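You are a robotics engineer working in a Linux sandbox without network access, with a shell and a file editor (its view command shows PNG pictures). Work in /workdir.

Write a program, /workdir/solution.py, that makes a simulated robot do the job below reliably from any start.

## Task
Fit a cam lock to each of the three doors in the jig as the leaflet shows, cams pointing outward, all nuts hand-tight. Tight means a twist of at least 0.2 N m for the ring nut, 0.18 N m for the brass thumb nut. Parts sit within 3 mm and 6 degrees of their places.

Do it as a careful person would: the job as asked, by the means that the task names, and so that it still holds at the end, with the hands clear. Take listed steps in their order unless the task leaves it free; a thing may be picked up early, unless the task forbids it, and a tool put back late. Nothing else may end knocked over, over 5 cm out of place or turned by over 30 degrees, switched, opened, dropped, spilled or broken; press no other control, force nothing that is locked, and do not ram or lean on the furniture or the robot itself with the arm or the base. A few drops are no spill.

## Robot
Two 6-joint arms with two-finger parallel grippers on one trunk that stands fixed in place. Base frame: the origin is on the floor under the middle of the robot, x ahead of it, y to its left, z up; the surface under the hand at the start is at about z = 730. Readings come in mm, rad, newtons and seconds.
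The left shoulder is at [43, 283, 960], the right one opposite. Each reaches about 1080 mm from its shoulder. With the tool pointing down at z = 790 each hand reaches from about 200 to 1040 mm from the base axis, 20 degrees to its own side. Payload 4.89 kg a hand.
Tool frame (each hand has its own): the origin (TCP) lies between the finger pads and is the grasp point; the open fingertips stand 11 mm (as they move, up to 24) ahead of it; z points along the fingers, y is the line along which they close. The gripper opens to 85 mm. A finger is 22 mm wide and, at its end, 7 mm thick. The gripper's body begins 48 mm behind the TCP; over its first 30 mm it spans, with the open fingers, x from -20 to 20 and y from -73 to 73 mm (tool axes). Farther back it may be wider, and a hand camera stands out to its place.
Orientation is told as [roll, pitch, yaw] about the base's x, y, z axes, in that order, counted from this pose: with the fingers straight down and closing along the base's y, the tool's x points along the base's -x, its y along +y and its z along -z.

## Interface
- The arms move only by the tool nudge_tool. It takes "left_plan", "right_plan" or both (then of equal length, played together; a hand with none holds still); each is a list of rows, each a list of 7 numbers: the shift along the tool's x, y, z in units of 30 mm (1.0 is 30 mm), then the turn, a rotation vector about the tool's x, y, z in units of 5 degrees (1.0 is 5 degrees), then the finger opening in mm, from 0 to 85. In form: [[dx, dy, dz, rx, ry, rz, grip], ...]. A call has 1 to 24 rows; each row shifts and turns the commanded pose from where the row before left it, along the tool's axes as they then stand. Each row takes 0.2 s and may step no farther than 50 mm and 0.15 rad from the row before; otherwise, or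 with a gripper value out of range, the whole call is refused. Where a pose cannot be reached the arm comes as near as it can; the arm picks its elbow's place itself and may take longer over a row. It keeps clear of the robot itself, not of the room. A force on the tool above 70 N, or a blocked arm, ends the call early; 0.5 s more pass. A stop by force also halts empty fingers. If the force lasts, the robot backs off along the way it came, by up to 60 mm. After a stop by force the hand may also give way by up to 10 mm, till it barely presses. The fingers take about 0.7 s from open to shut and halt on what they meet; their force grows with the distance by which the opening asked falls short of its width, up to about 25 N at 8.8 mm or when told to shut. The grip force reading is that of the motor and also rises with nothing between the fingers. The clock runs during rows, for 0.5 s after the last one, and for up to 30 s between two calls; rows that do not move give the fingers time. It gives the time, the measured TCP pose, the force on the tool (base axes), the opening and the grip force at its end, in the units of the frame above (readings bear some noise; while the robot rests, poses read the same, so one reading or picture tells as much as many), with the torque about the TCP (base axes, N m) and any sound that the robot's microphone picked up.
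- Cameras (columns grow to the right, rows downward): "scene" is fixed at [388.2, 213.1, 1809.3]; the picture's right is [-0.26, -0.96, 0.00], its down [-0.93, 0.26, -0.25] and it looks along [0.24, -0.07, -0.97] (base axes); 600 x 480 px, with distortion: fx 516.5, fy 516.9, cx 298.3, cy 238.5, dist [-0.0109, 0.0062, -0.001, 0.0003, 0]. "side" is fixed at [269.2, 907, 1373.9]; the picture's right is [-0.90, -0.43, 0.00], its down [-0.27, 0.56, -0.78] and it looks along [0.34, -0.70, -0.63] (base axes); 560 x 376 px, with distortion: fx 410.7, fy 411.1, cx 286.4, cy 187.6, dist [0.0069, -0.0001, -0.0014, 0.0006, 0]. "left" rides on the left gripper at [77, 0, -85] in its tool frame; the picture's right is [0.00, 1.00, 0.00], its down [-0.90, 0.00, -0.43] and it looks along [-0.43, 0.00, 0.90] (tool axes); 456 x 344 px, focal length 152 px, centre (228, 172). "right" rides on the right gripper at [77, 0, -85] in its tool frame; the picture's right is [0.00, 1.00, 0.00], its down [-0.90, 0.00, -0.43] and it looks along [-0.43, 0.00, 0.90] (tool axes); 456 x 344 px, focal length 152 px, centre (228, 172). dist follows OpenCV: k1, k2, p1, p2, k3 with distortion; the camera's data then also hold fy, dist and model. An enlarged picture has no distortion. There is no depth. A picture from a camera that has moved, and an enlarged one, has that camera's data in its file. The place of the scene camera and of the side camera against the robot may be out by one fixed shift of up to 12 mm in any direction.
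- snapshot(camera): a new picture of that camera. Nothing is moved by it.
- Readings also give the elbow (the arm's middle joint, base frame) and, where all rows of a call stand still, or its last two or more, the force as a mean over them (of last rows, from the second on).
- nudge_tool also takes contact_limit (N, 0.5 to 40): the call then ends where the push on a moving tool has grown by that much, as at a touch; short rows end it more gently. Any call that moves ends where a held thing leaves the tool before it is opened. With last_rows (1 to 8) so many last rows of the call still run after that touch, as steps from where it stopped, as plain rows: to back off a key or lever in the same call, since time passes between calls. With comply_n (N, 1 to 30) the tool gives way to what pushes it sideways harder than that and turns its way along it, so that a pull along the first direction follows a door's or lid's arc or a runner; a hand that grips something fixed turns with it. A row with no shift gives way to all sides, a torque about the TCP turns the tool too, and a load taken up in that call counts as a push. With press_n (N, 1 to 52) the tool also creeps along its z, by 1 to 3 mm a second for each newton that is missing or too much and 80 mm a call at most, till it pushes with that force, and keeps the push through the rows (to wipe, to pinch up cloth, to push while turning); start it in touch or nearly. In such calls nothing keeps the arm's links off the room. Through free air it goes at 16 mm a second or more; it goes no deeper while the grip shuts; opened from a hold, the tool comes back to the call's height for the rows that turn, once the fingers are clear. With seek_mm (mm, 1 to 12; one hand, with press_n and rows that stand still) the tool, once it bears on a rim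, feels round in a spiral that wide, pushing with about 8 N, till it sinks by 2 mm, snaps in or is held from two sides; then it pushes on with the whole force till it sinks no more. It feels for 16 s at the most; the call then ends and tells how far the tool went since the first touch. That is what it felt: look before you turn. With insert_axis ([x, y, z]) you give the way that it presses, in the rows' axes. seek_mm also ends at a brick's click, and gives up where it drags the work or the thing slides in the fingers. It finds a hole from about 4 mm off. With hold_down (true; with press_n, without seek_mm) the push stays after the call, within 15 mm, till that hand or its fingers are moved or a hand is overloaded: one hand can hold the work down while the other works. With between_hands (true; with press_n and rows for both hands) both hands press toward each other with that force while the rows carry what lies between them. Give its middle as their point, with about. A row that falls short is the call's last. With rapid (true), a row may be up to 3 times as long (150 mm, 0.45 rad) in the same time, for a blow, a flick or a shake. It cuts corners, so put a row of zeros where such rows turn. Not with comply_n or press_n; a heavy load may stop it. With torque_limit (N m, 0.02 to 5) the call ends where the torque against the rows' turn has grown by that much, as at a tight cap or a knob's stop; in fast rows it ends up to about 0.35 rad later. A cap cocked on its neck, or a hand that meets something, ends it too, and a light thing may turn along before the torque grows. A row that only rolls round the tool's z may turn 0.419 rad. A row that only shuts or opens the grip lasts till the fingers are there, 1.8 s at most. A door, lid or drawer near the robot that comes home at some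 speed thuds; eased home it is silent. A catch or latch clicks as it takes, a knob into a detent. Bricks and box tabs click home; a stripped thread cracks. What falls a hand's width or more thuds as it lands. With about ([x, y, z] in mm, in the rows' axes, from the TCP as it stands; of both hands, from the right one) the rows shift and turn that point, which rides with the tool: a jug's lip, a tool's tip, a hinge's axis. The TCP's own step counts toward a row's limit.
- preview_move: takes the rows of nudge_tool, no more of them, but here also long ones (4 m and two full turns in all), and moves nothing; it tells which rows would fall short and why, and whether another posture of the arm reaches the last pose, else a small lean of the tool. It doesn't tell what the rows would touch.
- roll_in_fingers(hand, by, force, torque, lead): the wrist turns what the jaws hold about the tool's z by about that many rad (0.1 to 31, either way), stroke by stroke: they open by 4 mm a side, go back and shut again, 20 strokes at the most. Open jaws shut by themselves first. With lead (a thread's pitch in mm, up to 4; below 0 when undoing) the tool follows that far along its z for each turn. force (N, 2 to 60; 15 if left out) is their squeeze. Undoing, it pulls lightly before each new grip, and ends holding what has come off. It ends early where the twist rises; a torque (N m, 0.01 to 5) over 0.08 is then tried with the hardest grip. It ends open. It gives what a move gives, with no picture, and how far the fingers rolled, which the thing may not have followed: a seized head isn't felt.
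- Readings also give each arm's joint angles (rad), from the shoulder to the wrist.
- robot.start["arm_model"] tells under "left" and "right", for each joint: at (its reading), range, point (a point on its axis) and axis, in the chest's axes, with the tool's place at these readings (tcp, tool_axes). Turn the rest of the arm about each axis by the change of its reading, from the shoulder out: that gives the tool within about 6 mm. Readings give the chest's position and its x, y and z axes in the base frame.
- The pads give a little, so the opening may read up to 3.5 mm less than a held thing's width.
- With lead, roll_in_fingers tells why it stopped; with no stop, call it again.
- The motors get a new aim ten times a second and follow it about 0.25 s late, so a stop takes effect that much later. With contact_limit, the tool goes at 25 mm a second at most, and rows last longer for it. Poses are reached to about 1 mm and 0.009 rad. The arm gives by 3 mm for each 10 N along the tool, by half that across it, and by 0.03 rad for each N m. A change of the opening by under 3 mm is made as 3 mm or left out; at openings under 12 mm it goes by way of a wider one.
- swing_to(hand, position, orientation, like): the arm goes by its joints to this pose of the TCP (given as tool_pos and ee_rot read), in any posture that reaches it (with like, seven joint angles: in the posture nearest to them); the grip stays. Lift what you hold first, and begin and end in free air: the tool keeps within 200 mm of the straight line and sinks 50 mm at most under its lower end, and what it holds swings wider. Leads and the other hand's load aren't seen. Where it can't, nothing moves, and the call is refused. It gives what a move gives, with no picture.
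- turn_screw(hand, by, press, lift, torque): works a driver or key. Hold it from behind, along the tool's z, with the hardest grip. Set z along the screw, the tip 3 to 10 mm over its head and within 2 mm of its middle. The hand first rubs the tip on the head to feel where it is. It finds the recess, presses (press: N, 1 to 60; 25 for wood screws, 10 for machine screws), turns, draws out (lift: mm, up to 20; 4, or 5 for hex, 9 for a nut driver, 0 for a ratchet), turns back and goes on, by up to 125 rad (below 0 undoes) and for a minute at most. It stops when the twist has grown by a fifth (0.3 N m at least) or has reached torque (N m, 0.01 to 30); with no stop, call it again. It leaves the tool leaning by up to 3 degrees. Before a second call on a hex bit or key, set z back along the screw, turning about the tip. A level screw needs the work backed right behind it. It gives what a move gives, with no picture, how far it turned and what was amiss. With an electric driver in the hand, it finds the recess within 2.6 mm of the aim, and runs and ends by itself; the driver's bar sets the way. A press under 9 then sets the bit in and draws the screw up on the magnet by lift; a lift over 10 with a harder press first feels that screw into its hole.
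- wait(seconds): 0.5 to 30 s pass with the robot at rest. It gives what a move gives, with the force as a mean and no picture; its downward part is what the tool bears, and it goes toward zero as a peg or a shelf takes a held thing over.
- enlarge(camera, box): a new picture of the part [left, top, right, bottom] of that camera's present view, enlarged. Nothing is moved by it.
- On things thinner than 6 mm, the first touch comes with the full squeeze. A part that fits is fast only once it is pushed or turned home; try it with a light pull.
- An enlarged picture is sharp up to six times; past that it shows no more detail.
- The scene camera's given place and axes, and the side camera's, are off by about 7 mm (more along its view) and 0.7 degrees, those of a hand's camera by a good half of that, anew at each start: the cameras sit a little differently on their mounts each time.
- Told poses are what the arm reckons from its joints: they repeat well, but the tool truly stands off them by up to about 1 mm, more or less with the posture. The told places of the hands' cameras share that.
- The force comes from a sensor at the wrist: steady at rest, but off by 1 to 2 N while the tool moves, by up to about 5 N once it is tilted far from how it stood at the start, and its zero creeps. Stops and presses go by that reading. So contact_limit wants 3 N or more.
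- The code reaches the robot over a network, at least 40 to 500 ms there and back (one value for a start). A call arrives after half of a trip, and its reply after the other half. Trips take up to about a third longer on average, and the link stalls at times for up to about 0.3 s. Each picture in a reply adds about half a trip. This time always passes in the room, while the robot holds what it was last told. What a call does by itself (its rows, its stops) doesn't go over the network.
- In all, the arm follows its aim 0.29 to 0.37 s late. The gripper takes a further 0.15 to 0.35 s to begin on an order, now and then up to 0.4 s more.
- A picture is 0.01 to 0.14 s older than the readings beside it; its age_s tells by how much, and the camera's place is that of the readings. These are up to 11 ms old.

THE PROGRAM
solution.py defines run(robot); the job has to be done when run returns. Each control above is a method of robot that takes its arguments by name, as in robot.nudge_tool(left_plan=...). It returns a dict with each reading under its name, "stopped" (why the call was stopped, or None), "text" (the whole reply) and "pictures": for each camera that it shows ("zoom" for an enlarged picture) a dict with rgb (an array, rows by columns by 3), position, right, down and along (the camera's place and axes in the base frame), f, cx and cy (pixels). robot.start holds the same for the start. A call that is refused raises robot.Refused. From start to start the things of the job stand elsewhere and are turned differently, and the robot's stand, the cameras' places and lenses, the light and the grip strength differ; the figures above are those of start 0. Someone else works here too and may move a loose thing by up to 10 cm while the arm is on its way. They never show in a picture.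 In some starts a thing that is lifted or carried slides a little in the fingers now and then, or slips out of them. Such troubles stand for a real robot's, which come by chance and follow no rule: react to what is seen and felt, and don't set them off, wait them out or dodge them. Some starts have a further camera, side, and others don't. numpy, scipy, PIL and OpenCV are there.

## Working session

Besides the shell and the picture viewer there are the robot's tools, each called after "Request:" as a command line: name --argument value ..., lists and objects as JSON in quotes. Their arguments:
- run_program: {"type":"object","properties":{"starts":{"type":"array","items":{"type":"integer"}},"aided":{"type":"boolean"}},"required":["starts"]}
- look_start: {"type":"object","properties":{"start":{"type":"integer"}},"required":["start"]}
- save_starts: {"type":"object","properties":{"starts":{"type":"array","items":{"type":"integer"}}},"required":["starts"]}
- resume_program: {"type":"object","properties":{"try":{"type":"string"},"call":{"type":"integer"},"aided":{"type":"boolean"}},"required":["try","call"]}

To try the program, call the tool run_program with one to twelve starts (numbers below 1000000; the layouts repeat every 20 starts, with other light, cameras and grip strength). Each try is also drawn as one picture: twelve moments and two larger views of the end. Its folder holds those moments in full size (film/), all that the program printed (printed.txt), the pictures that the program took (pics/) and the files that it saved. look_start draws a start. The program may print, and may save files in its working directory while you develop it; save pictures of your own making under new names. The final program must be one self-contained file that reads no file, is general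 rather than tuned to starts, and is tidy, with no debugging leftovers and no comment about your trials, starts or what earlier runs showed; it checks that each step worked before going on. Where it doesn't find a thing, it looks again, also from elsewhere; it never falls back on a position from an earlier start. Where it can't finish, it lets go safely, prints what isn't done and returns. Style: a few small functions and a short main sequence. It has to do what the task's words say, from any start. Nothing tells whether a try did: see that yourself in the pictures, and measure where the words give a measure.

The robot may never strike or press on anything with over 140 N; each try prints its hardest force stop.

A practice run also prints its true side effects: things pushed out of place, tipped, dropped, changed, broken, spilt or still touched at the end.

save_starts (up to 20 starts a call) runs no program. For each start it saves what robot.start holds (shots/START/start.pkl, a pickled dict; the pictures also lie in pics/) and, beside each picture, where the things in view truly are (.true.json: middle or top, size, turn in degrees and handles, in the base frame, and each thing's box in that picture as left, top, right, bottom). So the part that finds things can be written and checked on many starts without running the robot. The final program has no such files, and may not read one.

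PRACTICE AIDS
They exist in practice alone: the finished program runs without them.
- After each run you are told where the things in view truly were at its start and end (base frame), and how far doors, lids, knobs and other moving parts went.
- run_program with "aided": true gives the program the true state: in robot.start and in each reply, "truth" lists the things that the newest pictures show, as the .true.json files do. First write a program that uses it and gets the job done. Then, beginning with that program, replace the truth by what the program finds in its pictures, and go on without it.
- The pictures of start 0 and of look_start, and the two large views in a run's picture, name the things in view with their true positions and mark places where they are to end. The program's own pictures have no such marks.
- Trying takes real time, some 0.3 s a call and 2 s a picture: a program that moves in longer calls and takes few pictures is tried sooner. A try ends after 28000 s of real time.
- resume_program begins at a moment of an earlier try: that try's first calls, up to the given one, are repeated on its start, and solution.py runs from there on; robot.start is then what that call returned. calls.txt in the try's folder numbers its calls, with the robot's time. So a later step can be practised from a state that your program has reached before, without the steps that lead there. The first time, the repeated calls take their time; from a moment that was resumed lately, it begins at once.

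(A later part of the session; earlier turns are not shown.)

```bash
cd /workdir; cat src/e_parts.py src/d_arm.py
```

```text
# ---------------------------------------------------------------- the things of the job

def turns(tilts, step, spins=(0,)):
    """Turns that tip the z axis by these angles to all sides, step apart, each with these spins (degrees)."""
    return [turn(*heading(side) * tip * DEG) @ turn(z=spin * DEG) for tip in tilts for spin in spins
            for side in np.linspace(0, 2 * np.pi, int(360 * np.sin(tip * DEG) / step) + 1, endpoint=False)]


def level(spins):
    return turns([0], 1, spins)


@dataclass(eq=False)
class Kind:
    """A kind of part. Its frame lies in its foot, with z up and x across the faces by which it is gripped."""
    name: str
    shape: Shape
    turns: list         # the ways in which it usually lies
    falls: list         # further ways after a fall, counted from the heading of the likeliest usual one
    width: float        # between the gripped faces
    period: int         # degrees between equal grips about its axis
    tips: float         # height of the fingertips over its foot
    symmetry: int       # degrees between the ways in which it fits its seat
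    seat: tuple         # its place in the frame of a pocket
    near: float         # the least support in close views
    far: float          # the least support in a view from afar


BARREL = Kind(
    'lock barrel',
    Shape([[disc(9, 0), disc(11.5, 2), disc(11.5, 4)],                                  # flange
           [disc(9, 4, flat=8), disc(9, 23.5, flat=8), disc(7.5, 25, flat=6.5)],        # thread with two flats
           [oblong(7.5, 7.5, 25), oblong(7.5, 7.5, 32)],                                # square
           [disc(2.9, 32, 16), disc(2.9, 42.5, 16), disc(2, 44, 16)]]),                 # stud
    turns=level(range(0, 180, 15)) + turns([18, 35, 52, 67, 83, 98], 9), falls=[],
    width=16, period=180, tips=7, symmetry=180, seat=(0, 0, -4), near=.22, far=.28)
DOOR = Kind(
    'door',
    Shape([[oblong(58, 120, 0), oblong(58, 120, 10)]], tops=[disc(9.35, 10, flat=8.35) - [0, 36, 0]], spacing=2.),
    turns=level(range(0, 360, 4)), falls=turns([10, 20, 30], 10, (0, 180)),
    width=58, period=180, tips=2, symmetry=360, seat=(0, 36, 0), near=.35, far=.3)
RING = Kind(
    'ring nut',
    Shape([[disc(15, 0, 6), disc(15, 9, 6)]], tops=[disc(9.45, 9)], bottoms=[disc(9.45, 0)]),
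    turns=turns([0, 15, 30, 45], 15, range(0, 60, 12)), falls=turns([90], 15, range(0, 60, 12)),
    width=26, period=60, tips=2, symmetry=15, seat=(0, 0, 10), near=.32, far=.43)
CAM = Kind(
    'cam',
    Shape([rounded(20, 20, 8, 2.1), rounded(14, 30, 3, 1, y=-23)],
          tops=[oblong(8.6, 8.6, 8), oblong(12.6, 27, 3.01, y=-23.8)],
          bottoms=[oblong(8.6, 8.6, 0), oblong(12.6, 27, -.01, y=-23.8)]),
    turns=level(range(0, 360, 6)),
    falls=DOOR.falls + [spin @ turn(y=roll * DEG) for spin in level([-6, 0, 6, 174, 180, 186])
                        for roll in (90, 180, 270)],
    width=20, period=180, tips=.5, symmetry=360, seat=(0, 0, 21), near=.34, far=.43)
THUMB = Kind(
    'thumb nut',
    Shape([[disc(13, 3), disc(13, 12)]], tops=[disc(3.3, 12, 16)], bottoms=[disc(3.3, 0, 16)]),
    turns=turns(range(0, 91, 15), 15), falls=turns(range(90, 181, 15), 15),
    width=26, period=45, tips=2.5, symmetry=15, seat=(0, 0, 29), near=.32, far=.37)

STATIONS = (-100., 0., 100.)        # along the jig's x; its -y is outward
JIG = Shape([], tops=[line for x in STATIONS for line in (oblong(30, 30, .5, x, 22), oblong(50, 8, .5, x, -72),
                                                          disc(13.2, 0) + [x, -36, 0])], spacing=2.)
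JIG_BLOCKS = ([oblong(310, 156, 0)] + [oblong(28, 7, 5, x, 64) for x in STATIONS]
              + [oblong(6, 14, 5, x + a, b) for x in STATIONS for a in (-33, 33) for b in (-50, 50)])
MAT = Shape([], tops=[oblong(240, 200, 0)], spacing=4.)
LEAFLET = Shape([], tops=[oblong(420, 297, 0, y=148.5)], spacing=6.)


@dataclass(eq=False)
class Part:
    """One part on the bench."""
    kind: Kind
    pose: np.ndarray
    hue: float = None       # of a door

    @property
    def middle(self):
        return apply(self.pose, self.kind.shape.middle)

    @property
    def points(self):
        return apply(self.pose, self.kind.shape.points)

    @property
    def planes(self):
        return self.kind.shape.planes(self.pose)

    def doubles(self, other):
        """Whether both stand for the same thing."""
        same_place = distance(self.middle[:2], other.middle[:2]) < 17
        return other.kind is self.kind and (same_place or self.kind is DOOR and other.hue == self.hue)


def best_fit(shape, views, guesses, others=(), reach=.4, **how):
    """The best of the refined guesses, and its support."""
    poses = [refine(shape, views, guess, others=others, **how) for guess in guesses]
    return max(((pose, support(shape, views, pose, others, reach)) for pose in poses), key=lambda fit: fit[1])


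def sight_jig(view, turns, middle):
    """The jig's rough pose in one view, and its support."""
    return best_fit(JIG, [view], search(JIG, [view], turns, middle, (50, 50, 0), 2.), reach=2,
                    spread=(5, 5, .01, .001, .001, .1), reaches=(5, 4, 3, 2))


def locate(kind, views, centre, extent, others=()):
    """The part of this kind that close views show near centre, or None."""
    cell = 2. if kind is DOOR else 1.4
    guesses = search(kind.shape, views, kind.turns, centre, extent, cell, 8)
    if kind.falls:
        guesses += search(kind.shape, views, turn(z=yaw(guesses[0])) @ kind.falls, centre, extent, cell, 3)
    pose, backing = best_fit(kind.shape, views, guesses, others, reaches=(2 * cell, 1.5 * cell, *CLOSE))
    if kind is BARREL:
        pose, backing = best_fit(kind.shape, views, pose @ level(range(0, 180, 30)), others, reaches=CLOSE)
    part = Part(kind, pose)
    gleams = [gleam(kind, view, part.middle) for view in views if view.inside(view.project(part.middle))]
    return part if backing > kind.near and (kind is DOOR or sum(gleams) >= len(gleams)) else None


def metal(view, spot, radius):
    """How much of the view near the spot has the colour of brass, of steel, and of glare on either."""
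    hues, saturations, brightness = view.colours_at(spot, radius)
    brass = (np.abs(hues - 50) < 20) & (saturations > .5)
    return np.sum([brass, saturations < .3, brightness > .85], 1) / max(len(hues), 1)


def gleam(kind, view, spot):
    """How much the view at the spot looks like the metal of this kind of part: 1 is enough."""
    brass, steel, glare = metal(view, spot, 14 if kind is RING else 10)
    return (glare + brass) / .55 if kind is THUMB else (glare + steel) / .3


def recognise(kind, view, spot):
    """The part of this kind that a view from afar shows at the spot, and its credit, which is over 1 if it is plain."""
    if gleam(kind, view, spot) < 1:
        return None, 0.
    ways = level([0]) if kind is THUMB and metal(view, spot, 10)[0] < .3 else kind.turns
    extent, crowd, fits = .9 * kind.shape.radius, view.crowding(spot), []
    for guess in search(kind.shape, [view], ways, spot, (extent, extent, 0), count=12 if kind is BARREL else 6):
        pose, backing = best_fit(kind.shape, [view], [guess], reach=.6,
                                 spread=(3, 3, 3, .1, .1, .3), reaches=(2.5, 2, 1.5, 1, .7))
        if kind is BARREL:
            axis = view.project(apply(pose, np.outer([5, 15, 25, 35], UP)))
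            backing = np.sqrt(backing * np.clip(ndimage.map_coordinates(crowd, axis.T[::-1], order=1), 0, .45).mean())
        if kind is THUMB:       # not on something yellow
            backing *= min(1.35 - metal(view, spot, 30)[0], 1)
        fits.append((Part(kind, pose), backing / kind.far))
    return max(fits, key=lambda fit: fit[1])


def square_turn(view, pose):
    """By how much a barrel's square is turned from this pose: the turn at which its top edges are crispest."""
    grey, eye = blur(view.rgb.mean(2), .8), unit(view.pose[:2, 3] - pose[:2, 3])
    strips = np.stack(np.meshgrid(np.arange(3.2, 4.8, .05), np.arange(-2.9, 2.9, .1), 32, indexing='ij'), -1)

    def crispness(side):
        pixels = np.moveaxis(view.project(apply(side, strips)), -1, 0)
        return (np.diff(ndimage.map_coordinates(grey, pixels[::-1], order=1).mean(1), axis=0) ** 2).sum()
    sides = [side for side in pose @ level(range(0, 360, 90)) if side[:2, 0] @ eye > .25]
    return max(np.arange(-8, 8, .25) * DEG, key=lambda angle: sum(crispness(side @ turn(z=angle)) for side in sides))


# ---------------------------------------------------------------- arms

SIDE_WALL, BACK_WALL = -550, 1040       # y and x that the arms keep clear of


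def fingertip(opening):
    """How far the fingertips stand ahead of the TCP."""
    return np.sqrt(57.5 ** 2 - (opening / 2 - 5.5) ** 2) - 33


def block(low, high, spacing):
    """Points all over the faces of a box."""
    axes = [np.linspace(a, b, int(np.ceil((b - a) / spacing)) + 1) for a, b in zip(low, high)]
    points = np.stack(np.meshgrid(*axes), -1).reshape(-1, 3)
    return points[((points == low) | (points == high)).any(1)]


PALM = np.vstack([block((-22, -68, -95), (22, 68, -46), 7), block((-44, -44, -300), (44, 44, -72), 11),
                  block((44, -22, -125), (102, 22, -64), 7)])


@functools.lru_cache(None)
def hand_points(opening, width):
    """Points on the hand, in the tool frame, with the room that its fingers sweep in closing on this width."""
    tip = fingertip(width)
    finger = np.vstack([block((-11, width / 2 + 2, tip - 32), (11, opening / 2 + 7, tip), 2.5),
                        block((-8, opening / 2 + 7, tip - 32), (8, opening / 2 + 13, tip - 7), 3),
                        block((-20, width / 2, -48), (20, opening / 2 + 32, tip - 32), 6)])
    return np.vstack([finger, finger * [1, -1, 1], PALM])


class Arm:
    """One arm with its gripper and hand camera. Moves are reckoned from the measured pose."""

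    def __init__(self, robot, side):
        self.robot, self.side, self.reply, self.grip = robot, side, robot.start, 85.
        self.sign = 1 if side == 'left' else -1
        self.shoulder = robot.start['arm_model'][side]['point'][0] + np.array(robot.start['chest position'])
        self.camera = Camera(robot, side, self)
        self.parking = self.hand(self.shoulder + ([200, 190, 240] if side == 'left' else [250, 30, 240]))
        self.part, self.held = None, None       # the part in its fingers, and its pose in the tool frame

    def read(self, name):
        return np.array(self.reply[f'{self.side}_{name}'])

    @property
    def tool(self):
        pose = shift(*self.read('tool_pos'))
        pose[:3, :3] = Rotation.from_euler('xyz', self.read('ee_rot')).as_matrix() @ np.diag([-1., 1., -1.])
        return pose

    @property
    def width(self):
        return float(self.read('gripper_width'))

    def pads(self):
        """The corners of the two finger pads."""
        half, tip = self.width / 2, fingertip(min(self.width, 85))
        pad = block((-11, half + .3, tip - 38), (11, half + 7.5, tip), 99)
        return [apply(self.tool, pad * [1, side, 1]) for side in (1, -1)]

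    def body(self, pose, opening, width):
        """Points on the hand, the wrist and the forearm's end with the tool at pose."""
        _, inner, across = self.wrist(pose[:3, 3], pose[:3, 2])
        housings = [inner + aside * self.sign * across + 80 * sphere(60) for aside in (0, 127)]
        return np.vstack([apply(pose, hand_points(opening, width)), *housings])

    def wrist(self, point, z):
        """The middles of the two wrist joints, and the axis of the shoulder, elbow and inner wrist joint."""
        outer = point - 242 * z
        out = (outer - self.shoulder)[:2]
        bearing = np.arctan2(out[1], out[0]) + self.sign * np.arcsin(133.3 / max(np.linalg.norm(out), 140))
        across = heading(bearing + np.pi / 2)
        return outer, outer - 100 * unit(np.cross(z, across)), across

    def hand(self, point, z=-UP, roll=0.):
        """The tool pose at point with the fingers along z and the last joint at roll."""
        outer, inner, _ = self.wrist(np.array(point, float), unit(z))
        return frame(point, z, inner - outer) @ turn(z=roll)

    def over(self, point, offset, z=-UP, roll=0.):
        """The tool pose from which the point lies at offset."""
        pose = self.hand(point, z, roll)
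        for _ in range(3):
            pose = self.hand(point - pose[:3, :3] @ offset, z, roll)
        return pose

    def drawn_in(self, pose, height):
        """An easy tool pose at this height, between the shoulder and pose."""
        outward = unit((pose[:3, 3] - self.shoulder)[:2])
        return self.hand(np.r_[self.shoulder[:2] + 450 * outward, height], roll=self.roll(pose))

    def roll(self, pose):
        return yaw(inverse(self.hand(pose[:3, 3], pose[:3, 2])) @ pose)

    def stretch(self, pose):
        _, inner, across = self.wrist(pose[:3, 3], pose[:3, 2])
        return np.linalg.norm(np.cross(inner - self.shoulder, across))

    def effort(self, point):
        """How far the arm has to stretch to work at the point."""
        return self.stretch(self.hand(point + 70 * UP))

    def reaches(self, pose):
        _, inner, across = self.wrist(pose[:3, 3], pose[:3, 2])
        forearm = inner + 127 * self.sign * across
        return (250 < self.stretch(pose) < 800 and abs(self.roll(pose)) < 168 * DEG
                and abs(across @ pose[:3, 2]) < np.sin(72 * DEG) and forearm[1] > SIDE_WALL + 70)

    def path(self, start, goal, step=45.):
        """Poses along a straight line, with the last joint kept within its range."""
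        rolls = self.roll(start), self.roll(goal)
        swing = np.hypot(np.arccos(np.clip(start[:3, 2] @ goal[:3, 2], -1, 1)), rolls[1] - rolls[0])
        count = int(max(distance(start[:3, 3], goal[:3, 3]) / step, swing / .14)) + 1
        while True:
            poses = [self.hand(start[:3, 3] * (1 - t) + goal[:3, 3] * t, start[:3, 2] * (1 - t) + goal[:3, 2] * t,
                               rolls[0] * (1 - t) + rolls[1] * t) for t in np.linspace(0, 1, count + 1)]
            if all(np.linalg.norm(rotation_vector(inverse(a) @ b)) < .148 for a, b in zip(poses, poses[1:])):
                return poses[1:]
            count += 1

    def play(self, steps, rest=0, **how):
        """Make these steps, each in the tool's own axes. Gives the reason for an early stop, or None."""
        rows = [np.r_[step[:3, 3] / 30, rotation_vector(step) / (5 * DEG), self.grip].tolist()
                for step in steps + [np.eye(4)] * rest]
        for first in range(0, len(rows), 24):
            aim = functools.reduce(np.matmul, steps[first:first + 24], self.tool)
            self.reply = self.robot.nudge_tool(**{f'{self.side}_plan': rows[first:first + 24]}, **how)
            if self.reply['stopped'] or distance(self.tool[:3, 3], aim[:3, 3]) > 20:
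                break
        return self.reply['stopped']

    def move(self, *goals, step=45., rest=2, **how):
        poses = [pose for start, goal in zip((self.tool,) + goals, goals) for pose in self.path(start, goal, step)]
        return self.play([inverse(a) @ b for a, b in zip([self.tool] + poses, poses)], rest, **how)

    def spin(self, angle, step=.41, **how):
        """Turn about the tool's axis, clockwise as the wrist sees it."""
        count = int(abs(angle) / step) + 1
        return self.play([turn(z=angle / count)] * count, **how)

    def go(self, *goals):
        """Move through free air."""
        stopped = self.move(*goals)
        if not stopped and 8 < distance(self.tool[:3, 3], goals[-1][:3, 3]) < 20:
            stopped = self.move(goals[-1])
        if stopped:
            raise Failed(f'the {self.side} arm was {stopped.split(";")[0]}')
        if distance(self.tool[:3, 3], goals[-1][:3, 3]) > 8:
            raise Failed(f'the {self.side} arm did not get there')

    def settle(self, goal, within=.25):
        """Make up for the small error that a move leaves."""
        for _ in range(4):
            error = inverse(self.tool) @ goal
            if np.linalg.norm(error[:3, 3]) < within and np.linalg.norm(rotation_vector(error)) < .006:
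                break
            self.go(goal)

        self.grip = float(np.clip(opening, 0, 85))
        self.play([], rest=3)
```

```bash
cd /workdir; cat src/f_bench.py
```

```text
# ---------------------------------------------------------------- the bench

class Relief:
    """The height of what stands on the bench, on a grid of 1 mm."""

    CORNER = np.array([100, -800])

    def __init__(self, table):
        self.heights = np.full((1200, 1800), table, np.float32)
        self.heights[BACK_WALL - self.CORNER[0]:] = self.heights[:, :SIDE_WALL - self.CORNER[1]] = table + 500

    def add(self, points):
        cells = points[:, :2] - self.CORNER
        low = np.maximum(np.floor(cells.min(0)).astype(int), 0)
        patch = self.heights[low[0]:int(cells[:, 0].max()) + 2, low[1]:int(cells[:, 1].max()) + 2]
        mask = np.zeros(patch.shape, np.uint8)
        cv2.fillConvexPoly(mask, cv2.convexHull(np.rint((cells - low)[:, ::-1]).astype(np.int32)), 1)
        np.maximum(patch, mask * points[:, 2].max(), out=patch, casting='unsafe')

    def widened(self, margin):
        wider = copy.copy(self)
        wider.heights = cv2.dilate(self.heights, cv2.getStructuringElement(cv2.MORPH_ELLIPSE, (2 * margin + 1,) * 2))
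        return wider

    def at(self, points):
        cells = np.clip(np.rint(points[..., :2] - self.CORNER).astype(int), 0, np.array(self.heights.shape) - 1)
        return self.heights[cells[..., 0], cells[..., 1]]

    def clearance(self, points):
        return (points[:, 2] - self.at(points)).min()


class Bench:
    """The two arms, and what is known of the things on the bench."""

    def __init__(self, robot):
        self.robot, self.scene = robot, Camera(robot, 'scene')
        self.arms = [Arm(robot, 'right'), Arm(robot, 'left')]
        self.working = None     # the arm that is over the bench
        self.table = 730.
        self.jig, self.hues = None, None
        self.leaflet = None     # the planes of the room that it takes
        self.fixtures = []      # outlines of the leaflet, the doors' rack, the mat and the cams' rails
        self.loose, self.fitted = [], [{} for _ in STATIONS]
        self.refuted = []       # parts that a close look did not bear out
        self.awkward = []       # places where a part could not be gripped
        self.bumps = []         # outlines of the fingertips where they met something unknown

    def seat(self, kind, station):
        return self.jig @ shift(STATIONS[station], -36, 0) @ shift(*kind.seat)

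    def parts(self):
        return self.loose + [part for stack in self.fitted for part in stack.values()]

    def hiding(self, part, point=None, within=70):
        """The planes of the other parts near this one, or near a point."""
        point = part.middle if part else point
        return [planes for other in self.parts() if other is not part and distance(other.middle, point) < within
                for planes in other.planes]

    def plateau(self, pose, outline, height):
        """The outline at this pose, laid level at this height over the bench."""
        return apply(pose, outline) * [1, 1, 0] + (self.table + height) * UP

    def relief(self, margin=0, without=None):
        """The relief of all that is known, but for one part, widened by a margin."""
        relief = Relief(self.table)
        blocks = [apply(self.jig, corners) for corners in JIG_BLOCKS] if self.jig is not None else []
        solids = [apply(part.pose, corners) + margin * UP
                  for part in self.parts() if part is not without for corners in part.kind.shape.corners]
        for points in self.fixtures + self.bumps + blocks + solids:
            relief.add(points)
        return relief.widened(margin)

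    # -------- getting about

    def spare_height(self, arm, poses, relief):
        """By how much the hand and its load clear the tallest parts and all else that is known, at these poses."""
        spare = np.inf
        for pose in poses:
            points = arm.body(pose, round(max(arm.width, arm.grip)) + 2, 16)
            if arm.part:
                points = np.vstack([points, apply(pose @ arm.held, arm.part.kind.shape.points)])
            spare = min(spare, relief.clearance(points) - 5, points[:, 2].min() - self.table - 66)
        return spare

    def route(self, arm, start, goal, relief):
        """The corners of the lowest clear way up, across and down to goal; none if the arm is too short for it."""
        for height in min(start[2, 3], goal[2, 3]) + np.arange(0, 330, 8):
            tops = [shift(z=max(height - pose[2, 3], 0)) @ pose for pose in (start, goal)]
            across = [tops[0]] + arm.path(*tops, 20)
            if max(map(arm.stretch, across)) > max(816, arm.stretch(start)):
                break
            if self.spare_height(arm, across, relief) >= 0:
                return [top for top, end in zip(tops, (start, goal)) if top[2, 3] > end[2, 3]] + [goal]
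        return []

    def travel(self, arm, goal):
        """Go to goal over all that stands between, or else round it with the arm drawn in."""
        start, relief = arm.tool, self.relief(8)
        for stops in [start, goal], [start, *(arm.drawn_in(pose, self.table + 220) for pose in (start, goal)), goal]:
            legs = [self.route(arm, *leg, relief) for leg in zip(stops, stops[1:])]
            if all(legs):
                return arm.go(*itertools.chain(*legs))
        raise Failed('there is no clear way')

    def nearest(self, point):
        return min(self.arms, key=lambda arm: arm.effort(point))

    def use(self, arm):
        """Clear the bench for this arm, or for the scene camera if it is None."""
        if self.working not in (arm, None):
            self.travel(self.working, self.working.parking)
        self.working = arm

    def close_views(self, arm, point, radius, roll=0., offsets=((45, 70), (-10, 0), (45, -70))):
        """Views of the point from several sides, with the last joint as near to roll as the room allows."""
        self.use(arm)
        relief, choices = self.relief(8), []
        for trial in [roll, *np.arange(-160, 161, 40) * DEG]:
            poses = [arm.over(point, (*offset, 45 + radius), roll=trial) for offset in offsets]
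            lifts = [max(-self.spare_height(arm, [pose], relief), 0) for pose in poses]
            poses = [shift(z=lift + .1) @ pose for lift, pose in zip(lifts, poses)]
            choices.append((sum(not arm.reaches(pose) for pose in poses), max(lifts) / 30 + abs(trial - roll), poses))
        poses = [pose for pose in min(choices, key=lambda choice: choice[:2])[2] if arm.reaches(pose)]
        if len(poses) < 2:
            raise Failed('cannot get a look')
        if distance(poses[-1][:3, 3], arm.tool[:3, 3]) < distance(poses[0][:3, 3], arm.tool[:3, 3]):
            poses.reverse()
        views = []
        for pose in poses:
            self.travel(arm, pose)
            views.append(arm.camera.look(point, radius))
            views[-1].blinds += arm.part.kind.shape.planes(arm.tool @ arm.held) if arm.part else []
        return views

    # -------- finding things

    def get_bearings(self):
        """Find the jig and what stands about, and make the three cameras agree."""
        for arm in self.arms:
            arm.go(shift(z=max(1000 - arm.tool[2, 3], 0)) @ arm.tool, arm.parking)
        overview = self.scene.look(np.array([650, 150, self.table]), 2000)
        if not any(self.find_jig(view) for view in itertools.chain([overview], map(self.look_out, self.arms))):
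            raise Failed('the jig was not found')
        self.find_leaflet(overview)
        self.jig = mean_pose([self.calibrate(arm) for arm in self.arms])
        self.table = self.jig[2, 3] - 20
        self.calibrate_scene()
        self.find_leaflet(overview)
        self.survey()
        rack = [self.plateau(part.pose, oblong(120, 170, 0), min(part.pose[2, 3] - self.table, 16))
                for part in self.loose if part.kind is DOOR]
        rails = [self.plateau(part.pose, oblong(8, 54, 0, y=-12), 15) for part in self.loose if part.kind is CAM]
        self.fixtures += rack + rails + self.find_mat()

    def look_out(self, arm):
        """A wide view of the bench from a hand."""
        self.use(arm)
        self.travel(arm, arm.hand(np.array([520, 100 + 80 * arm.sign, self.table + 300])))
        return arm.camera.look(np.array([650, 150, self.table]), 2000)

    def find_jig(self, overview):
        """Note the jig and the colours of its stations, if the view shows it. Tells whether it did."""
        woods = [(area, middle) for area, middle in overview.blobs(42, 21, .2, self.table + 20)
                 if area > 9000 and 350 < middle[0] < 950]
        for _, middle in sorted(woods, key=lambda blob: abs(blob[0] - 48000)):
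            view = overview.camera.look(middle, 190)
            pose, backing = sight_jig(view, level(range(0, 360, 2)), middle)
            if backing > .38:
                patches = [view.colours_at(apply(pose, [x, 22, 0]), 10)[0] for x in STATIONS]
                self.jig, self.hues = pose, [np.median(wrap(hues - 120, 360) + 120) for hues in patches]
                return True
        return False

    def calibrate_scene(self):
        """Correct the scene camera's told pose by a view of the jig's marks."""
        self.use(None)
        middle = apply(self.jig, JIG.middle)
        view = self.scene.look(middle, 190)
        seen, backing = sight_jig(view, frame(0 * UP, UP, self.jig[:3, 0]) @ level(range(-3, 4)), middle)
        if backing > .38:
            start = shift(*(self.jig - seen)[:3, 3] @ view.told[:3, :3])
            x = align(JIG, [view], lambda x: [inverse(view.told @ start @ shift(*x[:3]) @ turn(*x[3:])) @ self.jig],
                      (9, 9, 9, .012, .012, .012), (5, 4, 3, 2, 1, .7))
            self.scene.fix = start @ shift(*x[:3]) @ turn(*x[3:])

    def find_leaflet(self, overview):
        """Note the leaflet, which leans behind the jig, as a thing to keep clear of."""
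        leaning = [turn(z=side * DEG) @ turn(x=58 * DEG) for side in range(-116, -63, 2)]
        centre = np.array([self.jig[0, 3] + 270, self.jig[1, 3], self.table + 126])
        guesses = search(LEAFLET, [overview], leaning, centre, (120, 120, 0), 5.)
        pose, _ = best_fit(LEAFLET, [overview], guesses, reach=4,
                           spread=(30, 30, 1, .01, .01, .1), reaches=(20, 15, 10, 8, 6, 4), axes=np.eye(4))
        self.fixtures = [apply(pose, oblong(436, 4, 2, y=y)) for y in range(0, 303, 3)]
        corners = np.vstack(self.fixtures)
        self.leaflet = ConvexHull(np.vstack([corners, corners * [1, 1, 0]])).equations - [0, 0, 0, 12]

    def on_leaflet(self, view, point):
        """Whether the view shows the leaflet, with its drawings of the parts, in place of the point."""
        return hidden(point[None], view.pose[:3, 3], self.leaflet)[0]

    def find_mat(self):
        """The outline of the mat under the small parts, in a list that is empty if it is not seen."""
        small = [part.middle[:2] for part in self.loose if part.kind is not DOOR]
        if not small:
            return []
        self.use(None)
        centre = np.r_[np.median(small, 0), self.table + 8]
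        views = [self.scene.look(centre, 200)]
        guesses = search(MAT, views, level(range(0, 180, 2)), centre, (90, 90, 0), 2.)
        pose, backing = best_fit(MAT, views, guesses, reach=2,
                                 spread=(5, 5, .01, .001, .001, .05), reaches=(5, 4, 3, 2))
        return [self.plateau(pose, oblong(240, 200, 0), 8)] if backing > .28 else []

    def calibrate(self, arm):
        """Correct a hand camera's told pose by views of the jig's marks. Gives the jig's pose."""
        self.use(arm)
        near = min((apply(self.jig, [x, -20, 0]) for x in STATIONS), key=lambda point: distance(point, arm.shoulder))
        middle, across = (2 * near + self.jig[:3, 3]) / 3, arm.wrist(near, -UP)[2]
        self.travel(arm, arm.over(near, (0, 0, 180)))
        views = [arm.camera.look(middle, 130)]
        guesses = search(JIG, views, [frame(0 * UP, UP, self.jig[:3, 0]) @ spin for spin in level(range(-3, 4))],
                         apply(self.jig, JIG.middle), (44, 44, 0), 2.)
        rough, _ = best_fit(JIG, views, guesses, reach=1.5, spread=(9, 9, 9, .001, .001, .05), reaches=(5, 4, 3, 2))
        for roll, lean, aside in ((140, 0, 80), (140, 0, -80), (70, .55, 0), (30, -.55, 0), (0, 0, -80), (0, 0, 80),
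                                  (-30, .55, 0), (-70, -.55, 0), (-140, 0, 80), (-140, 0, -80)):
            pose = arm.over(near, (20, aside, 105), lean * across - UP, roll * DEG)
            if arm.reaches(pose) and self.relief(8).clearance(arm.body(pose, 85, 85)) > 10:
                self.travel(arm, pose)
                views.append(arm.camera.look(near, 85))

        def poses(x):
            return shift(*x[:3]) @ turn(*x[3:6]), rough @ shift(*x[6:9]) @ turn(z=x[9])

        def seen(x):
            fix, jig = poses(x)
            return [inverse(view.told @ fix) @ jig for view in views]
        x = align(JIG, views, seen, (5, 5, 5, .01, .01, .01, 9, 9, 9, .03), (12, 10, 8, 7, 6, 5, 4, 3, *NEAR))
        arm.camera.fix, jig = poses(x)
        if support(JIG, views, jig) < .4:
            raise Failed(f'the {arm.side} camera does not agree with itself')
        return jig

    def find_doors(self, view):
        """Note the missing doors that the view shows plainly. Gives the doubtful ones, each with its credit."""
        doubtful = []
        for hue in self.hues:
            blobs = [blob for blob in view.blobs(hue, 7, .4, self.table + 26) if 2500 < blob[0] < 11000]
            for _, middle in sorted(blobs, key=lambda blob: abs(blob[0] - 6500)):
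                if all(part.hue != hue for part in self.parts()) and not self.on_leaflet(view, middle):
                    close = view.camera.look(middle, 110)
                    guesses = search(DOOR.shape, [close], DOOR.turns, middle - 5 * UP, (36, 36, 0), 2.)
                    pose, backing = best_fit(DOOR.shape, [close], guesses, reach=1, spread=(4, 4, .1, .01, .01, .1),
                                             reaches=(4, 3, 2, 1), axes=np.eye(4))
                    if backing > DOOR.far:
                        self.adopt(Part(DOOR, pose, hue))
                    else:
                        doubtful.append((1 + backing, Part(DOOR, shift(z=14) @ pose, hue)))
        return doubtful

    def inspect(self, arm, part):
        """Measure a loose part and its close neighbours with a hand camera. Gives the views."""
        neighbours = [other for other in self.loose if other is not part and DOOR not in (part.kind, other.kind)
                      and distance(other.points, part.middle).min() < 38]
        self.refuted.append(part)
        views = self.close_views(arm, part.middle, part.kind.shape.radius + (32 if neighbours else 18))
        for thing in [part] + neighbours:
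            centre = thing.middle - np.ptp(thing.points[:, 2]) / 6 * UP
            found = locate(thing.kind, views, centre, (21, 21, 16), self.hiding(thing) if thing is not part else ())
            if found and not any(other.doubles(found) for stack in self.fitted for other in stack.values()):
                thing.pose = found.pose
            elif thing is part:
                self.loose.remove(part)
                raise Failed(f'the {part.kind.name} is not where it was seen')
            elif distance(thing.middle[:2], part.middle[:2]) < 30:      # a piece of the part was taken for it
                self.loose.remove(thing)
        self.refuted.pop()
        self.loose = [other for other in self.loose if other is part or not part.doubles(other)]
        return views

    def missing(self):
        """The kinds of which not all three parts are known."""
        counts = collections.Counter(part.kind for part in self.parts())
        return [kind for kind in (DOOR, THUMB, RING, CAM, BARREL) if counts[kind] < 3]

    def adopt(self, part):
        """Note a loose part if such a one is missing and no other is in its place. Tells whether it did."""
        rivals = [other for other in self.parts() if distance(part.middle, other.middle) < 18 or part.doubles(other)]
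        if rivals or part.kind not in self.missing() or self.nearest(part.middle).effort(part.middle) > 830:
            return False
        self.loose.append(part)
        return True

    def scan(self, camera, tile):
        """Note the missing small parts that one tile shows plainly. Gives the doubtful ones, each with its credit."""
        view, relief, around, doubtful = camera.look(tile, 130), self.relief(), self.relief(8), []
        brass = [middle for area, middle in view.blobs(50, 20, .5, tile[2]) if 250 < area < 1000]
        for kind in [kind for kind in self.missing() if kind is not DOOR]:
            small = [part for part in self.parts() if part.kind is not DOOR and distance(part.middle, tile) < 200]
            for part in small:
                view.erase(part.points)
            found = [(*recognise(kind, view, spot), spot) for spot in [*view.spots(tile), *brass]
                     if np.abs(spot - tile).max() < 80 and around.at(spot) < self.table + 70
                     and not self.on_leaflet(view, spot)
                     and all(distance(spot[:2], part.points[:, :2]).min() > 6 for part in small)]
            for part, credit, spot in sorted(found, key=lambda fit: -fit[1]):
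                if credit > .6:
                    ground = max(np.median(relief.at(part.points)), self.table + 8)
                    ray = part.middle - view.pose[:3, 3]
                    part.pose = shift(*ray / ray[2] * (ground - part.points[:, 2].min())) @ part.pose
                    misses = sum(gone.kind is kind and distance(part.middle, gone.middle) < 22 for gone in self.refuted)
                    wary = any(gone.kind is kind for gone in self.refuted)
                    if credit > (1.4 if wary else 1) and not misses and around.at(spot) < self.table + 19:
                        self.adopt(part)
                    else:
                        doubtful.append((credit * .8 ** misses, part))
        return doubtful

    def verify(self, doubtful):
        """Take a close look at the likeliest of these finds, as long as parts of their kind are missing."""
        vain = []
        for _, part in sorted(doubtful, key=lambda find: -find[0]):
            tried = any(other.kind is part.kind and distance(other.middle, part.middle) < 15 for other in vain)
            if len(vain) < 8 and not tried and self.adopt(part):
                try:
                    self.inspect(self.nearest(part.middle), part)
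                except Failed:
                    self.loose = [other for other in self.loose if other is not part]
                    vain.append(part)

    def sweep(self, tiles):
        """Look over the tiles with the hand cameras, as long as a part is missing. Gives the doubtful finds."""
        doubtful = []
        for tile in tiles:
            arm = self.nearest(tile)
            lookout = arm.over(tile, (0, 0, 160))
            if self.missing() and arm.reaches(lookout) and self.spare_height(arm, [lookout], self.relief(8)) > 0:
                self.use(arm)
                self.travel(arm, lookout)
                doubtful += self.find_doors(arm.camera.look(tile, 300)) + self.scan(arm.camera, tile)
        return doubtful

    def survey(self, known=()):
        """Find the loose parts with the scene camera, and any that are still missing with the hand cameras."""
        self.use(None)
        self.loose = list(known)
        doubtful = self.find_doors(self.scene.look(self.jig[:3, 3], 2000))
        tiles = np.array(list(itertools.product(range(400, 1000, 150), range(-420, 700, 150), [self.table + 15])))
        tiles = sorted(tiles, key=lambda tile: distance(tile[:2], [650, self.jig[1, 3] - 270]))
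        for tile in tiles:
            if set(self.missing()) - {DOOR}:
                doubtful += self.scan(self.scene, tile)
        self.verify(doubtful)
        self.verify(self.sweep(tiles[::-1] if DOOR in self.missing() else tiles))
        for part in [part for part in self.loose if part.kind is not DOOR]:
            if self.missing() and part in self.loose:       # a missing part may have been taken for this one
                with contextlib.suppress(Failed):
                    self.inspect(self.nearest(part.middle), part)
```

```bash
cd /workdir; cat src/g_grasp.py src/i_main.py
```

```text
# ---------------------------------------------------------------- picking up and putting down

APPROACH = shift(z=-35)     # from where the hand goes straight for a part


@dataclass
class Grasp:
    """A tool pose on a part, and the opening with which the fingers come to it."""
    tool: np.ndarray        # in the frame of the part
    opening: int


def grip_pose(kind, lean, aside=0.):
    """The tool pose, in the frame of a part, with the fingers leaning against its axis and moved aside."""
    sine, cosine = np.sin(lean * DEG), np.cos(lean * DEG)
    beyond, height = 3 * sine, kind.tips + 11 * abs(sine)
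    if abs(lean) > 120:     # from its foot's side
        beyond, height = 8 * sine, 2 * kind.shape.middle[2] - height
    tips = frame((0, beyond, height), np.array([0, sine, -cosine]), np.array([0, cosine, sine]))
    return tips @ shift(np.copysign(aside, lean), 0, -fingertip(kind.width))


def bite(kind, tool):
    """How far the pads reach over the gripped faces of a part, with the tool at this pose in its frame."""
    x, y, z = apply(inverse(tool), kind.shape.points).T
    return np.minimum(11 - abs(x), fingertip(kind.width) - z)[abs(y) > kind.width / 2 - 1].max()


def plan_grasp(bench, arm, part, period, leans, asides=(0,), suits=lambda held: True):
    """The easiest of these grasps that holds well and touches nothing else, or None."""
    kind, choices = part.kind, []
    for spin, lean, aside in itertools.product(level(range(0, 360, period)), leans, asides):
        grip = spin @ grip_pose(kind, lean, aside)
        tool = part.pose @ grip
        slant = np.pi - tilt(tool)
        if slant < 54 * DEG and arm.reaches(tool) and arm.reaches(tool @ APPROACH) and suits(inverse(grip)):
            cost = 2 * slant + abs(lean) / 60 + aside / 3 + 6 * abs(tool[2, 1]) + abs(arm.roll(tool)) / 3
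            choices += [(cost + .7 * slack + (spare < 12) + (margin < 4), margin,
                         Grasp(grip @ shift(z=-slack), kind.width + spare))
                        for slack, spare, margin in itertools.product(range(4), (12, 7), (4, 1))]
    reliefs = {margin: bench.relief(margin, without=part) for margin in (4, 1)}
    for _, margin, grasp in sorted(choices, key=lambda choice: choice[0]):
        way_in = (part.pose @ grasp.tool @ shift(z=-back) for back in (0, 8, 17, 26, 35))
        clear = (reliefs[margin].clearance(arm.body(pose, grasp.opening, kind.width)) > .7 for pose in way_in)
        if bite(kind, grasp.tool) > 2.4 and all(clear):
            return grasp
    return None


def pick_up(bench, arm, part, grasp, views):
    """Go to the part, see that it is still there, and grip it."""
    kind, others = part.kind, bench.hiding(part)
    arm.grip = grasp.opening
    bench.travel(arm, part.pose @ grasp.tool @ APPROACH)
    view = arm.camera.look(part.middle, kind.shape.radius + 12)
    part.pose = refine(kind.shape, views + [view], part.pose, (1, 1, 1, .02, .02, .02), CLOSE, others)
    if support(kind.shape, [view], part.pose, others) < .6 * kind.near:
        raise Failed(f'the {kind.name} is no longer where it was')
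    goal = part.pose @ grasp.tool
    arm.settle(goal @ APPROACH, .5)
    arm.move(goal, step=4, contact_limit=6)
    if distance(arm.tool[:3, 3], goal[:3, 3]) > 3:
        bench.bumps += [pad * [1, 1, 0] + (pad[:, 2].min() + 2) * UP for pad in arm.pads()]
        raise Failed(f'something is in the way of the {kind.name}')
    missed = (inverse(arm.tool) @ goal)[:3, 3]
    arm.set_grip(0)
    if not -2.6 < arm.width - kind.width < 3:
        arm.set_grip(grasp.opening)
        raise Failed(f'the fingers did not close on the {kind.name}')
    bench.loose.remove(part)
    arm.part, arm.held = part, shift(missed[0], 0, missed[2]) @ inverse(grasp.tool)


def check_hold(arm):
    """See that the part is still in the fingers as it was gripped, and just how it sits there."""
    kind, expected = arm.part.kind, arm.tool @ arm.held
    if arm.width < kind.width - 3:
        raise Failed(f'the {kind.name} slipped out of the fingers')
    middle = apply(expected, kind.shape.middle)
    views = [arm.camera.look(middle, kind.shape.radius + 12)]
    pose, backing = best_fit(kind.shape, views, [expected], spread=(.5, .3, .5, .003, .02, .003),
                             reaches=CLOSE, axes=arm.tool)
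    pivot = frame(middle, arm.tool[:3, 2], arm.tool[:3, 0])
    slides = [pivot @ turn(y=tip * DEG) @ shift(x, 0, z) @ inverse(pivot) @ expected
              for x, z, tip in itertools.product((-3, 0, 3), (0, 3, 6), (-12, 0, 12))]
    slid, more = best_fit(kind.shape, views, slides, spread=(3, .3, 3, .003, .15, .003),
                          reaches=(2, 1, .7, .4), axes=arm.tool)
    if more > 1.3 * backing:
        arm.held = inverse(arm.tool) @ slid
        raise Failed(f'the {kind.name} has slid in the fingers')
    arm.held = inverse(arm.tool) @ pose


def let_go(arm, opening):
    """Open the fingers and draw them back."""
    arm.part = None
    arm.set_grip(opening)
    arm.go(arm.tool @ APPROACH)


def free_places(bench, near):
    """Points on the bare bench that both arms reach with ease, nearest first."""
    relief = bench.relief(48)
    places = [np.array([x, y, bench.table]) for x in range(400, 720, 20) for y in range(-300, 320, 20)]
    places = [place for place in places if relief.at(place) < bench.table + 1
              and all(arm.stretch(arm.hand(place + 60 * UP)) < 735 for arm in bench.arms)]
    return sorted(places, key=lambda place: distance(place, near))


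def release_poses(kind, held, lying):
    """The tool poses, over a point of the bench, in which to let go of a part that is held so."""
    def resting(ways):
        return [shift(z=-apply(way, kind.shape.points)[:, 2].min()) @ way @ inverse(held) for way in ways]
    if lying:
        ways = [side @ turn(y=-98 * DEG) @ spin
                for side in level(range(0, 360, 30)) for spin in level(range(0, 360, 6))]
        return [pose for pose in resting(ways) if tilt(pose) > 108 * DEG]
    lean, closing = np.pi - tilt(held), inverse(held)[:3, 1]
    tip = np.clip(lean - 36 * DEG, 0, 0 if kind in (BARREL, DOOR) else 60 * DEG)    # a flat part settles on its foot
    tips = [turn(*closing * angle) for angle in ((tip, -tip) if lean < 155 * DEG else (np.pi,))]
    poses = resting(level(range(0, 360, 20)) @ max(tips, key=lambda way: tilt(way @ inverse(held))))
    return [shift(z=max(9 - apply(pose, PALM)[:, 2].min(), 0)) @ pose for pose in poses]


def put_down(bench, arm):
    """Set the held part on the bare bench: upright if the grasp allows it, else so that the next grasp does."""
    part, relief, opening = arm.part, bench.relief(8), arm.part.kind.width + 14
    lying = part.kind is BARREL and tilt(arm.held) < 110 * DEG
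    rests = release_poses(part.kind, arm.held, lying)

    def possible(goal):
        placed, tools = goal @ arm.held, [goal]
        if lying:       # the next grasp, also if the barrel rolls a little
            tools += [frame(apply(placed, 30 * UP) + 20 * UP, apply(turn(z=angle), -.7 * placed[:3, 2]) - UP, -UP)
                      for angle in (-.4, 0, .4)]
        return (all(arm.reaches(pose) for tool in tools for pose in (tool, shift(z=90) @ tool, tool @ APPROACH))
                and relief.clearance(apply(placed, part.kind.shape.points)) > -4
                and all(relief.clearance(arm.body(pose, opening, part.kind.width)) > -4
                        for tool in tools for pose in (tool, tool @ APPROACH)))

    def bother(goal):
        return (np.linalg.norm(rotation_vector(inverse(arm.tool) @ goal)) + abs(arm.roll(goal)) / 2 - 20 * tilt(goal)
                + 2 * abs(arm.wrist(goal[:3, 3], goal[:3, 2])[2] @ goal[:3, 2]))
    goals = (goal for place in free_places(bench, arm.tool[:3, 3])
             for goal in sorted((shift(*place) @ rest for rest in rests), key=bother) if possible(goal))
    goal = next(goals, None)
    if goal is None:
        raise Failed(f'there is no room for the {part.kind.name}')
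    bench.travel(arm, shift(z=16) @ goal)
    arm.move(shift(z=-min(apply(goal, PALM)[:, 2].min() - bench.table - 9, 8)) @ goal, step=2, contact_limit=4)
    part.pose = arm.tool @ arm.held
    part.pose[2, 3] -= max(part.middle[2] - bench.table - part.kind.shape.middle[2], 0)
    bench.loose.append(part)
    let_go(arm, opening)


def escapes(bench, part):
    """The directions and lengths by which a part can slide; first those that end where it has most room."""
    points, choices = part.points[::7], []
    bare, *roomy = (bench.relief(margin, without=part) for margin in (0, 6, 12, 24))
    for length, way in itertools.product(range(25, 140, 10), map(heading, np.arange(0, 360, 10) * DEG)):
        moved = points + np.outer(np.arange(0, length + 1, 5), way)[:, None]
        if moved[-1, :, 0].min() > 380 and np.mean(moved[..., 2] < bare.at(moved) - 2, 1).max() < .06:
            hemmed = np.mean([np.clip(relief.at(moved[-1]) - moved[-1, :, 2], 0, 15) for relief in roomy])
            choices.append((hemmed + length / 1000, way, length))
    return [choice[1:] for choice in sorted(choices, key=lambda choice: choice[0])]


def plan_shove(bench, arm, part):
    """The poses between which shut fingers can push a part to where it has room, and its shift; or None."""
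    around, others, centre = bench.relief(2), bench.relief(2, without=part), part.points.mean(0)
    for (way, length), aside in itertools.product(escapes(bench, part), (0, -4, 4, -8, 8)):
        line = frame(centre, -UP, way) @ shift(y=aside)
        along, across, down = apply(inverse(line), part.points).T
        met = (abs(across) < 2) & (down < -2)
        if not met.any():
            continue
        track = np.outer(np.linspace(along.min() - 15, along[met].min() + length - 9, length // 8 + 3), way)
        poses = line @ shift(z=-fingertip(0)) @ level(range(0, 360, 90))
        for pose in sorted(poses, key=lambda pose: abs(arm.roll(pose))):
            body = arm.body(pose, 0, 0)
            lift = 2 - min(around.clearance(body + track[0]), *(others.clearance(body + step) for step in track))
            ends = [shift(*step + lift * UP) @ pose for step in track[[0, -1]]]
            if lift < -down[met].min() - 5 and all(arm.reaches(end) and arm.reaches(end @ APPROACH) for end in ends):
                return *ends, way * length
    return None


def shove(bench, arm, part, start, end, slide):
    """Push a part along the bench with shut fingers."""
    bench.use(arm)
    arm.grip = 0.
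    bench.travel(arm, start @ APPROACH)
    arm.settle(start @ APPROACH, .5)
    arm.move(start, step=4, contact_limit=5)
    if distance(arm.tool[:3, 3], start[:3, 3]) < 3:
        arm.move(end, step=4, contact_limit=8)
        part.pose = shift(*slide + (arm.tool - end)[:3, 3]) @ part.pose
        arm.move(shift(*-3 * unit(slide)) @ arm.tool)
    arm.go(arm.tool @ APPROACH)
    arm.set_grip(40)


# ---------------------------------------------------------------- the job

def fitter_for(bench, station):
    """The arm at work if it reaches the station well, else the nearer one."""
    seat = bench.seat(BARREL, station)[:3, 3]
    return min(bench.arms, key=lambda arm: max(arm.effort(seat), 765) + (arm is not bench.working))


def look_at_station(bench, kind, station):
    """The part of this kind that lies on or over its seat, or None."""
    arm = fitter_for(bench, station)
    middle = apply(bench.seat(kind, station), kind.shape.middle) + 6 * UP
    views = bench.close_views(arm, middle, kind.shape.radius + 16, arm.roll(arm.tool))
    part = locate(kind, views, middle, (8, 8, 12), bench.hiding(None, middle))
    if part and kind is DOOR:
        part.hue = bench.hues[station]
    return part


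def make_safe(bench):
    """Put down what is held, or else open the fingers where they are, and lift them clear."""
    arm = bench.working
    if arm and arm.part and arm.width > arm.part.kind.width - 3:
        with contextlib.suppress(Failed):
            return put_down(bench, arm)
    if arm:
        with contextlib.suppress(Failed):       # the arm may be at the end of its reach
            let_go(arm, max(arm.grip, arm.width + 10, 30))


def take_again(bench, part):
    """Grip a nut that is already on its thread."""
    arm = bench.working
    grasp = plan_grasp(bench, arm, part, part.kind.period, [0])
    if not grasp:
        raise Failed(f'there is no way to grip the {part.kind.name}')
    bench.loose.append(part)
    pick_up(bench, arm, part, grasp, [])


def recover(bench, kind, station):
    """After a mishap, see where things are. Gives the part if it has come to its seat, or a nut to its thread."""
    make_safe(bench)
    part = look_at_station(bench, kind, station)
    if part and sits(bench, part, station, THREADS[kind].length if kind in THREADS else 0):
        return part
    bench.survey([part] if part else [])
    return None


def fit(bench, kind, station, begun):
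    """Bring a part of this kind to its seat, or go on with the one that is begun, and see that it is there."""
    if not begun:
        mount(bench, fetch(bench, kind, station), station)
    elif kind in THREADS:
        take_again(bench, begun)
    if kind in THREADS:
        screw_down(bench, bench.working, station)
    let_go(bench.working, kind.width + 12)
    part = look_at_station(bench, kind, station)
    if not (part and sits(bench, part, station)):
        raise Failed(f'the {kind.name} is not on its seat')
    bench.fitted[station][kind], bench.bumps = part, []


def check_cams(bench):
    """See that tightening has left each cam pointing outward."""
    for station, stack in enumerate(bench.fitted):
        cam = stack[CAM]
        views = bench.close_views(fitter_for(bench, station), cam.middle, 45)
        cam.pose, backing = best_fit(CAM.shape, views, [bench.seat(CAM, station)], bench.hiding(cam),
                                     spread=(2, 2, .5, .01, .01, .2))
        if backing < .75 * CAM.near or not sits(bench, cam, station):
            del stack[CAM]
    if undone(bench):
        raise Failed('a cam does not point outward')


def undone(bench, stations=range(3)):
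    """The steps that remain, in the order of the leaflet."""
    return [(kind, station) for kind in (BARREL, DOOR, RING, CAM, THUMB) for station in stations
            if kind not in bench.fitted[station]]


def assemble(bench):
    """Take the steps in turn, and try again where one goes wrong."""
    stations = sorted(range(3), key=lambda station: -bench.arms[0].effort(bench.seat(BARREL, station)[:3, 3]))
    mishaps, troubled = collections.Counter(), False
    while undone(bench):
        step = undone(bench, stations)[0]
        try:
            fit(bench, *step, recover(bench, *step) if troubled else None)
            troubled = False
        except Failed as trouble:
            mishaps[step], troubled = mishaps[step] + 1, True
            if mishaps[step] == 12:
                raise
            print(f'Trying again: {trouble}.')


def run(robot):
    bench = Bench(robot)
    try:
        bench.get_bearings()
        assemble(bench)
        check_cams(bench)
        bench.use(None)
        print('All three locks are fitted.')
    except (Failed, robot.Refused) as trouble:
        left = ', '.join(f'{kind.name} {station + 1}' for kind, station in undone(bench))
        print(f'Stopped: {trouble}. Not done: {left or "clearing the hands"}.')
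        with contextlib.suppress(Failed, robot.Refused):
            make_safe(bench)
            bench.use(None)
```

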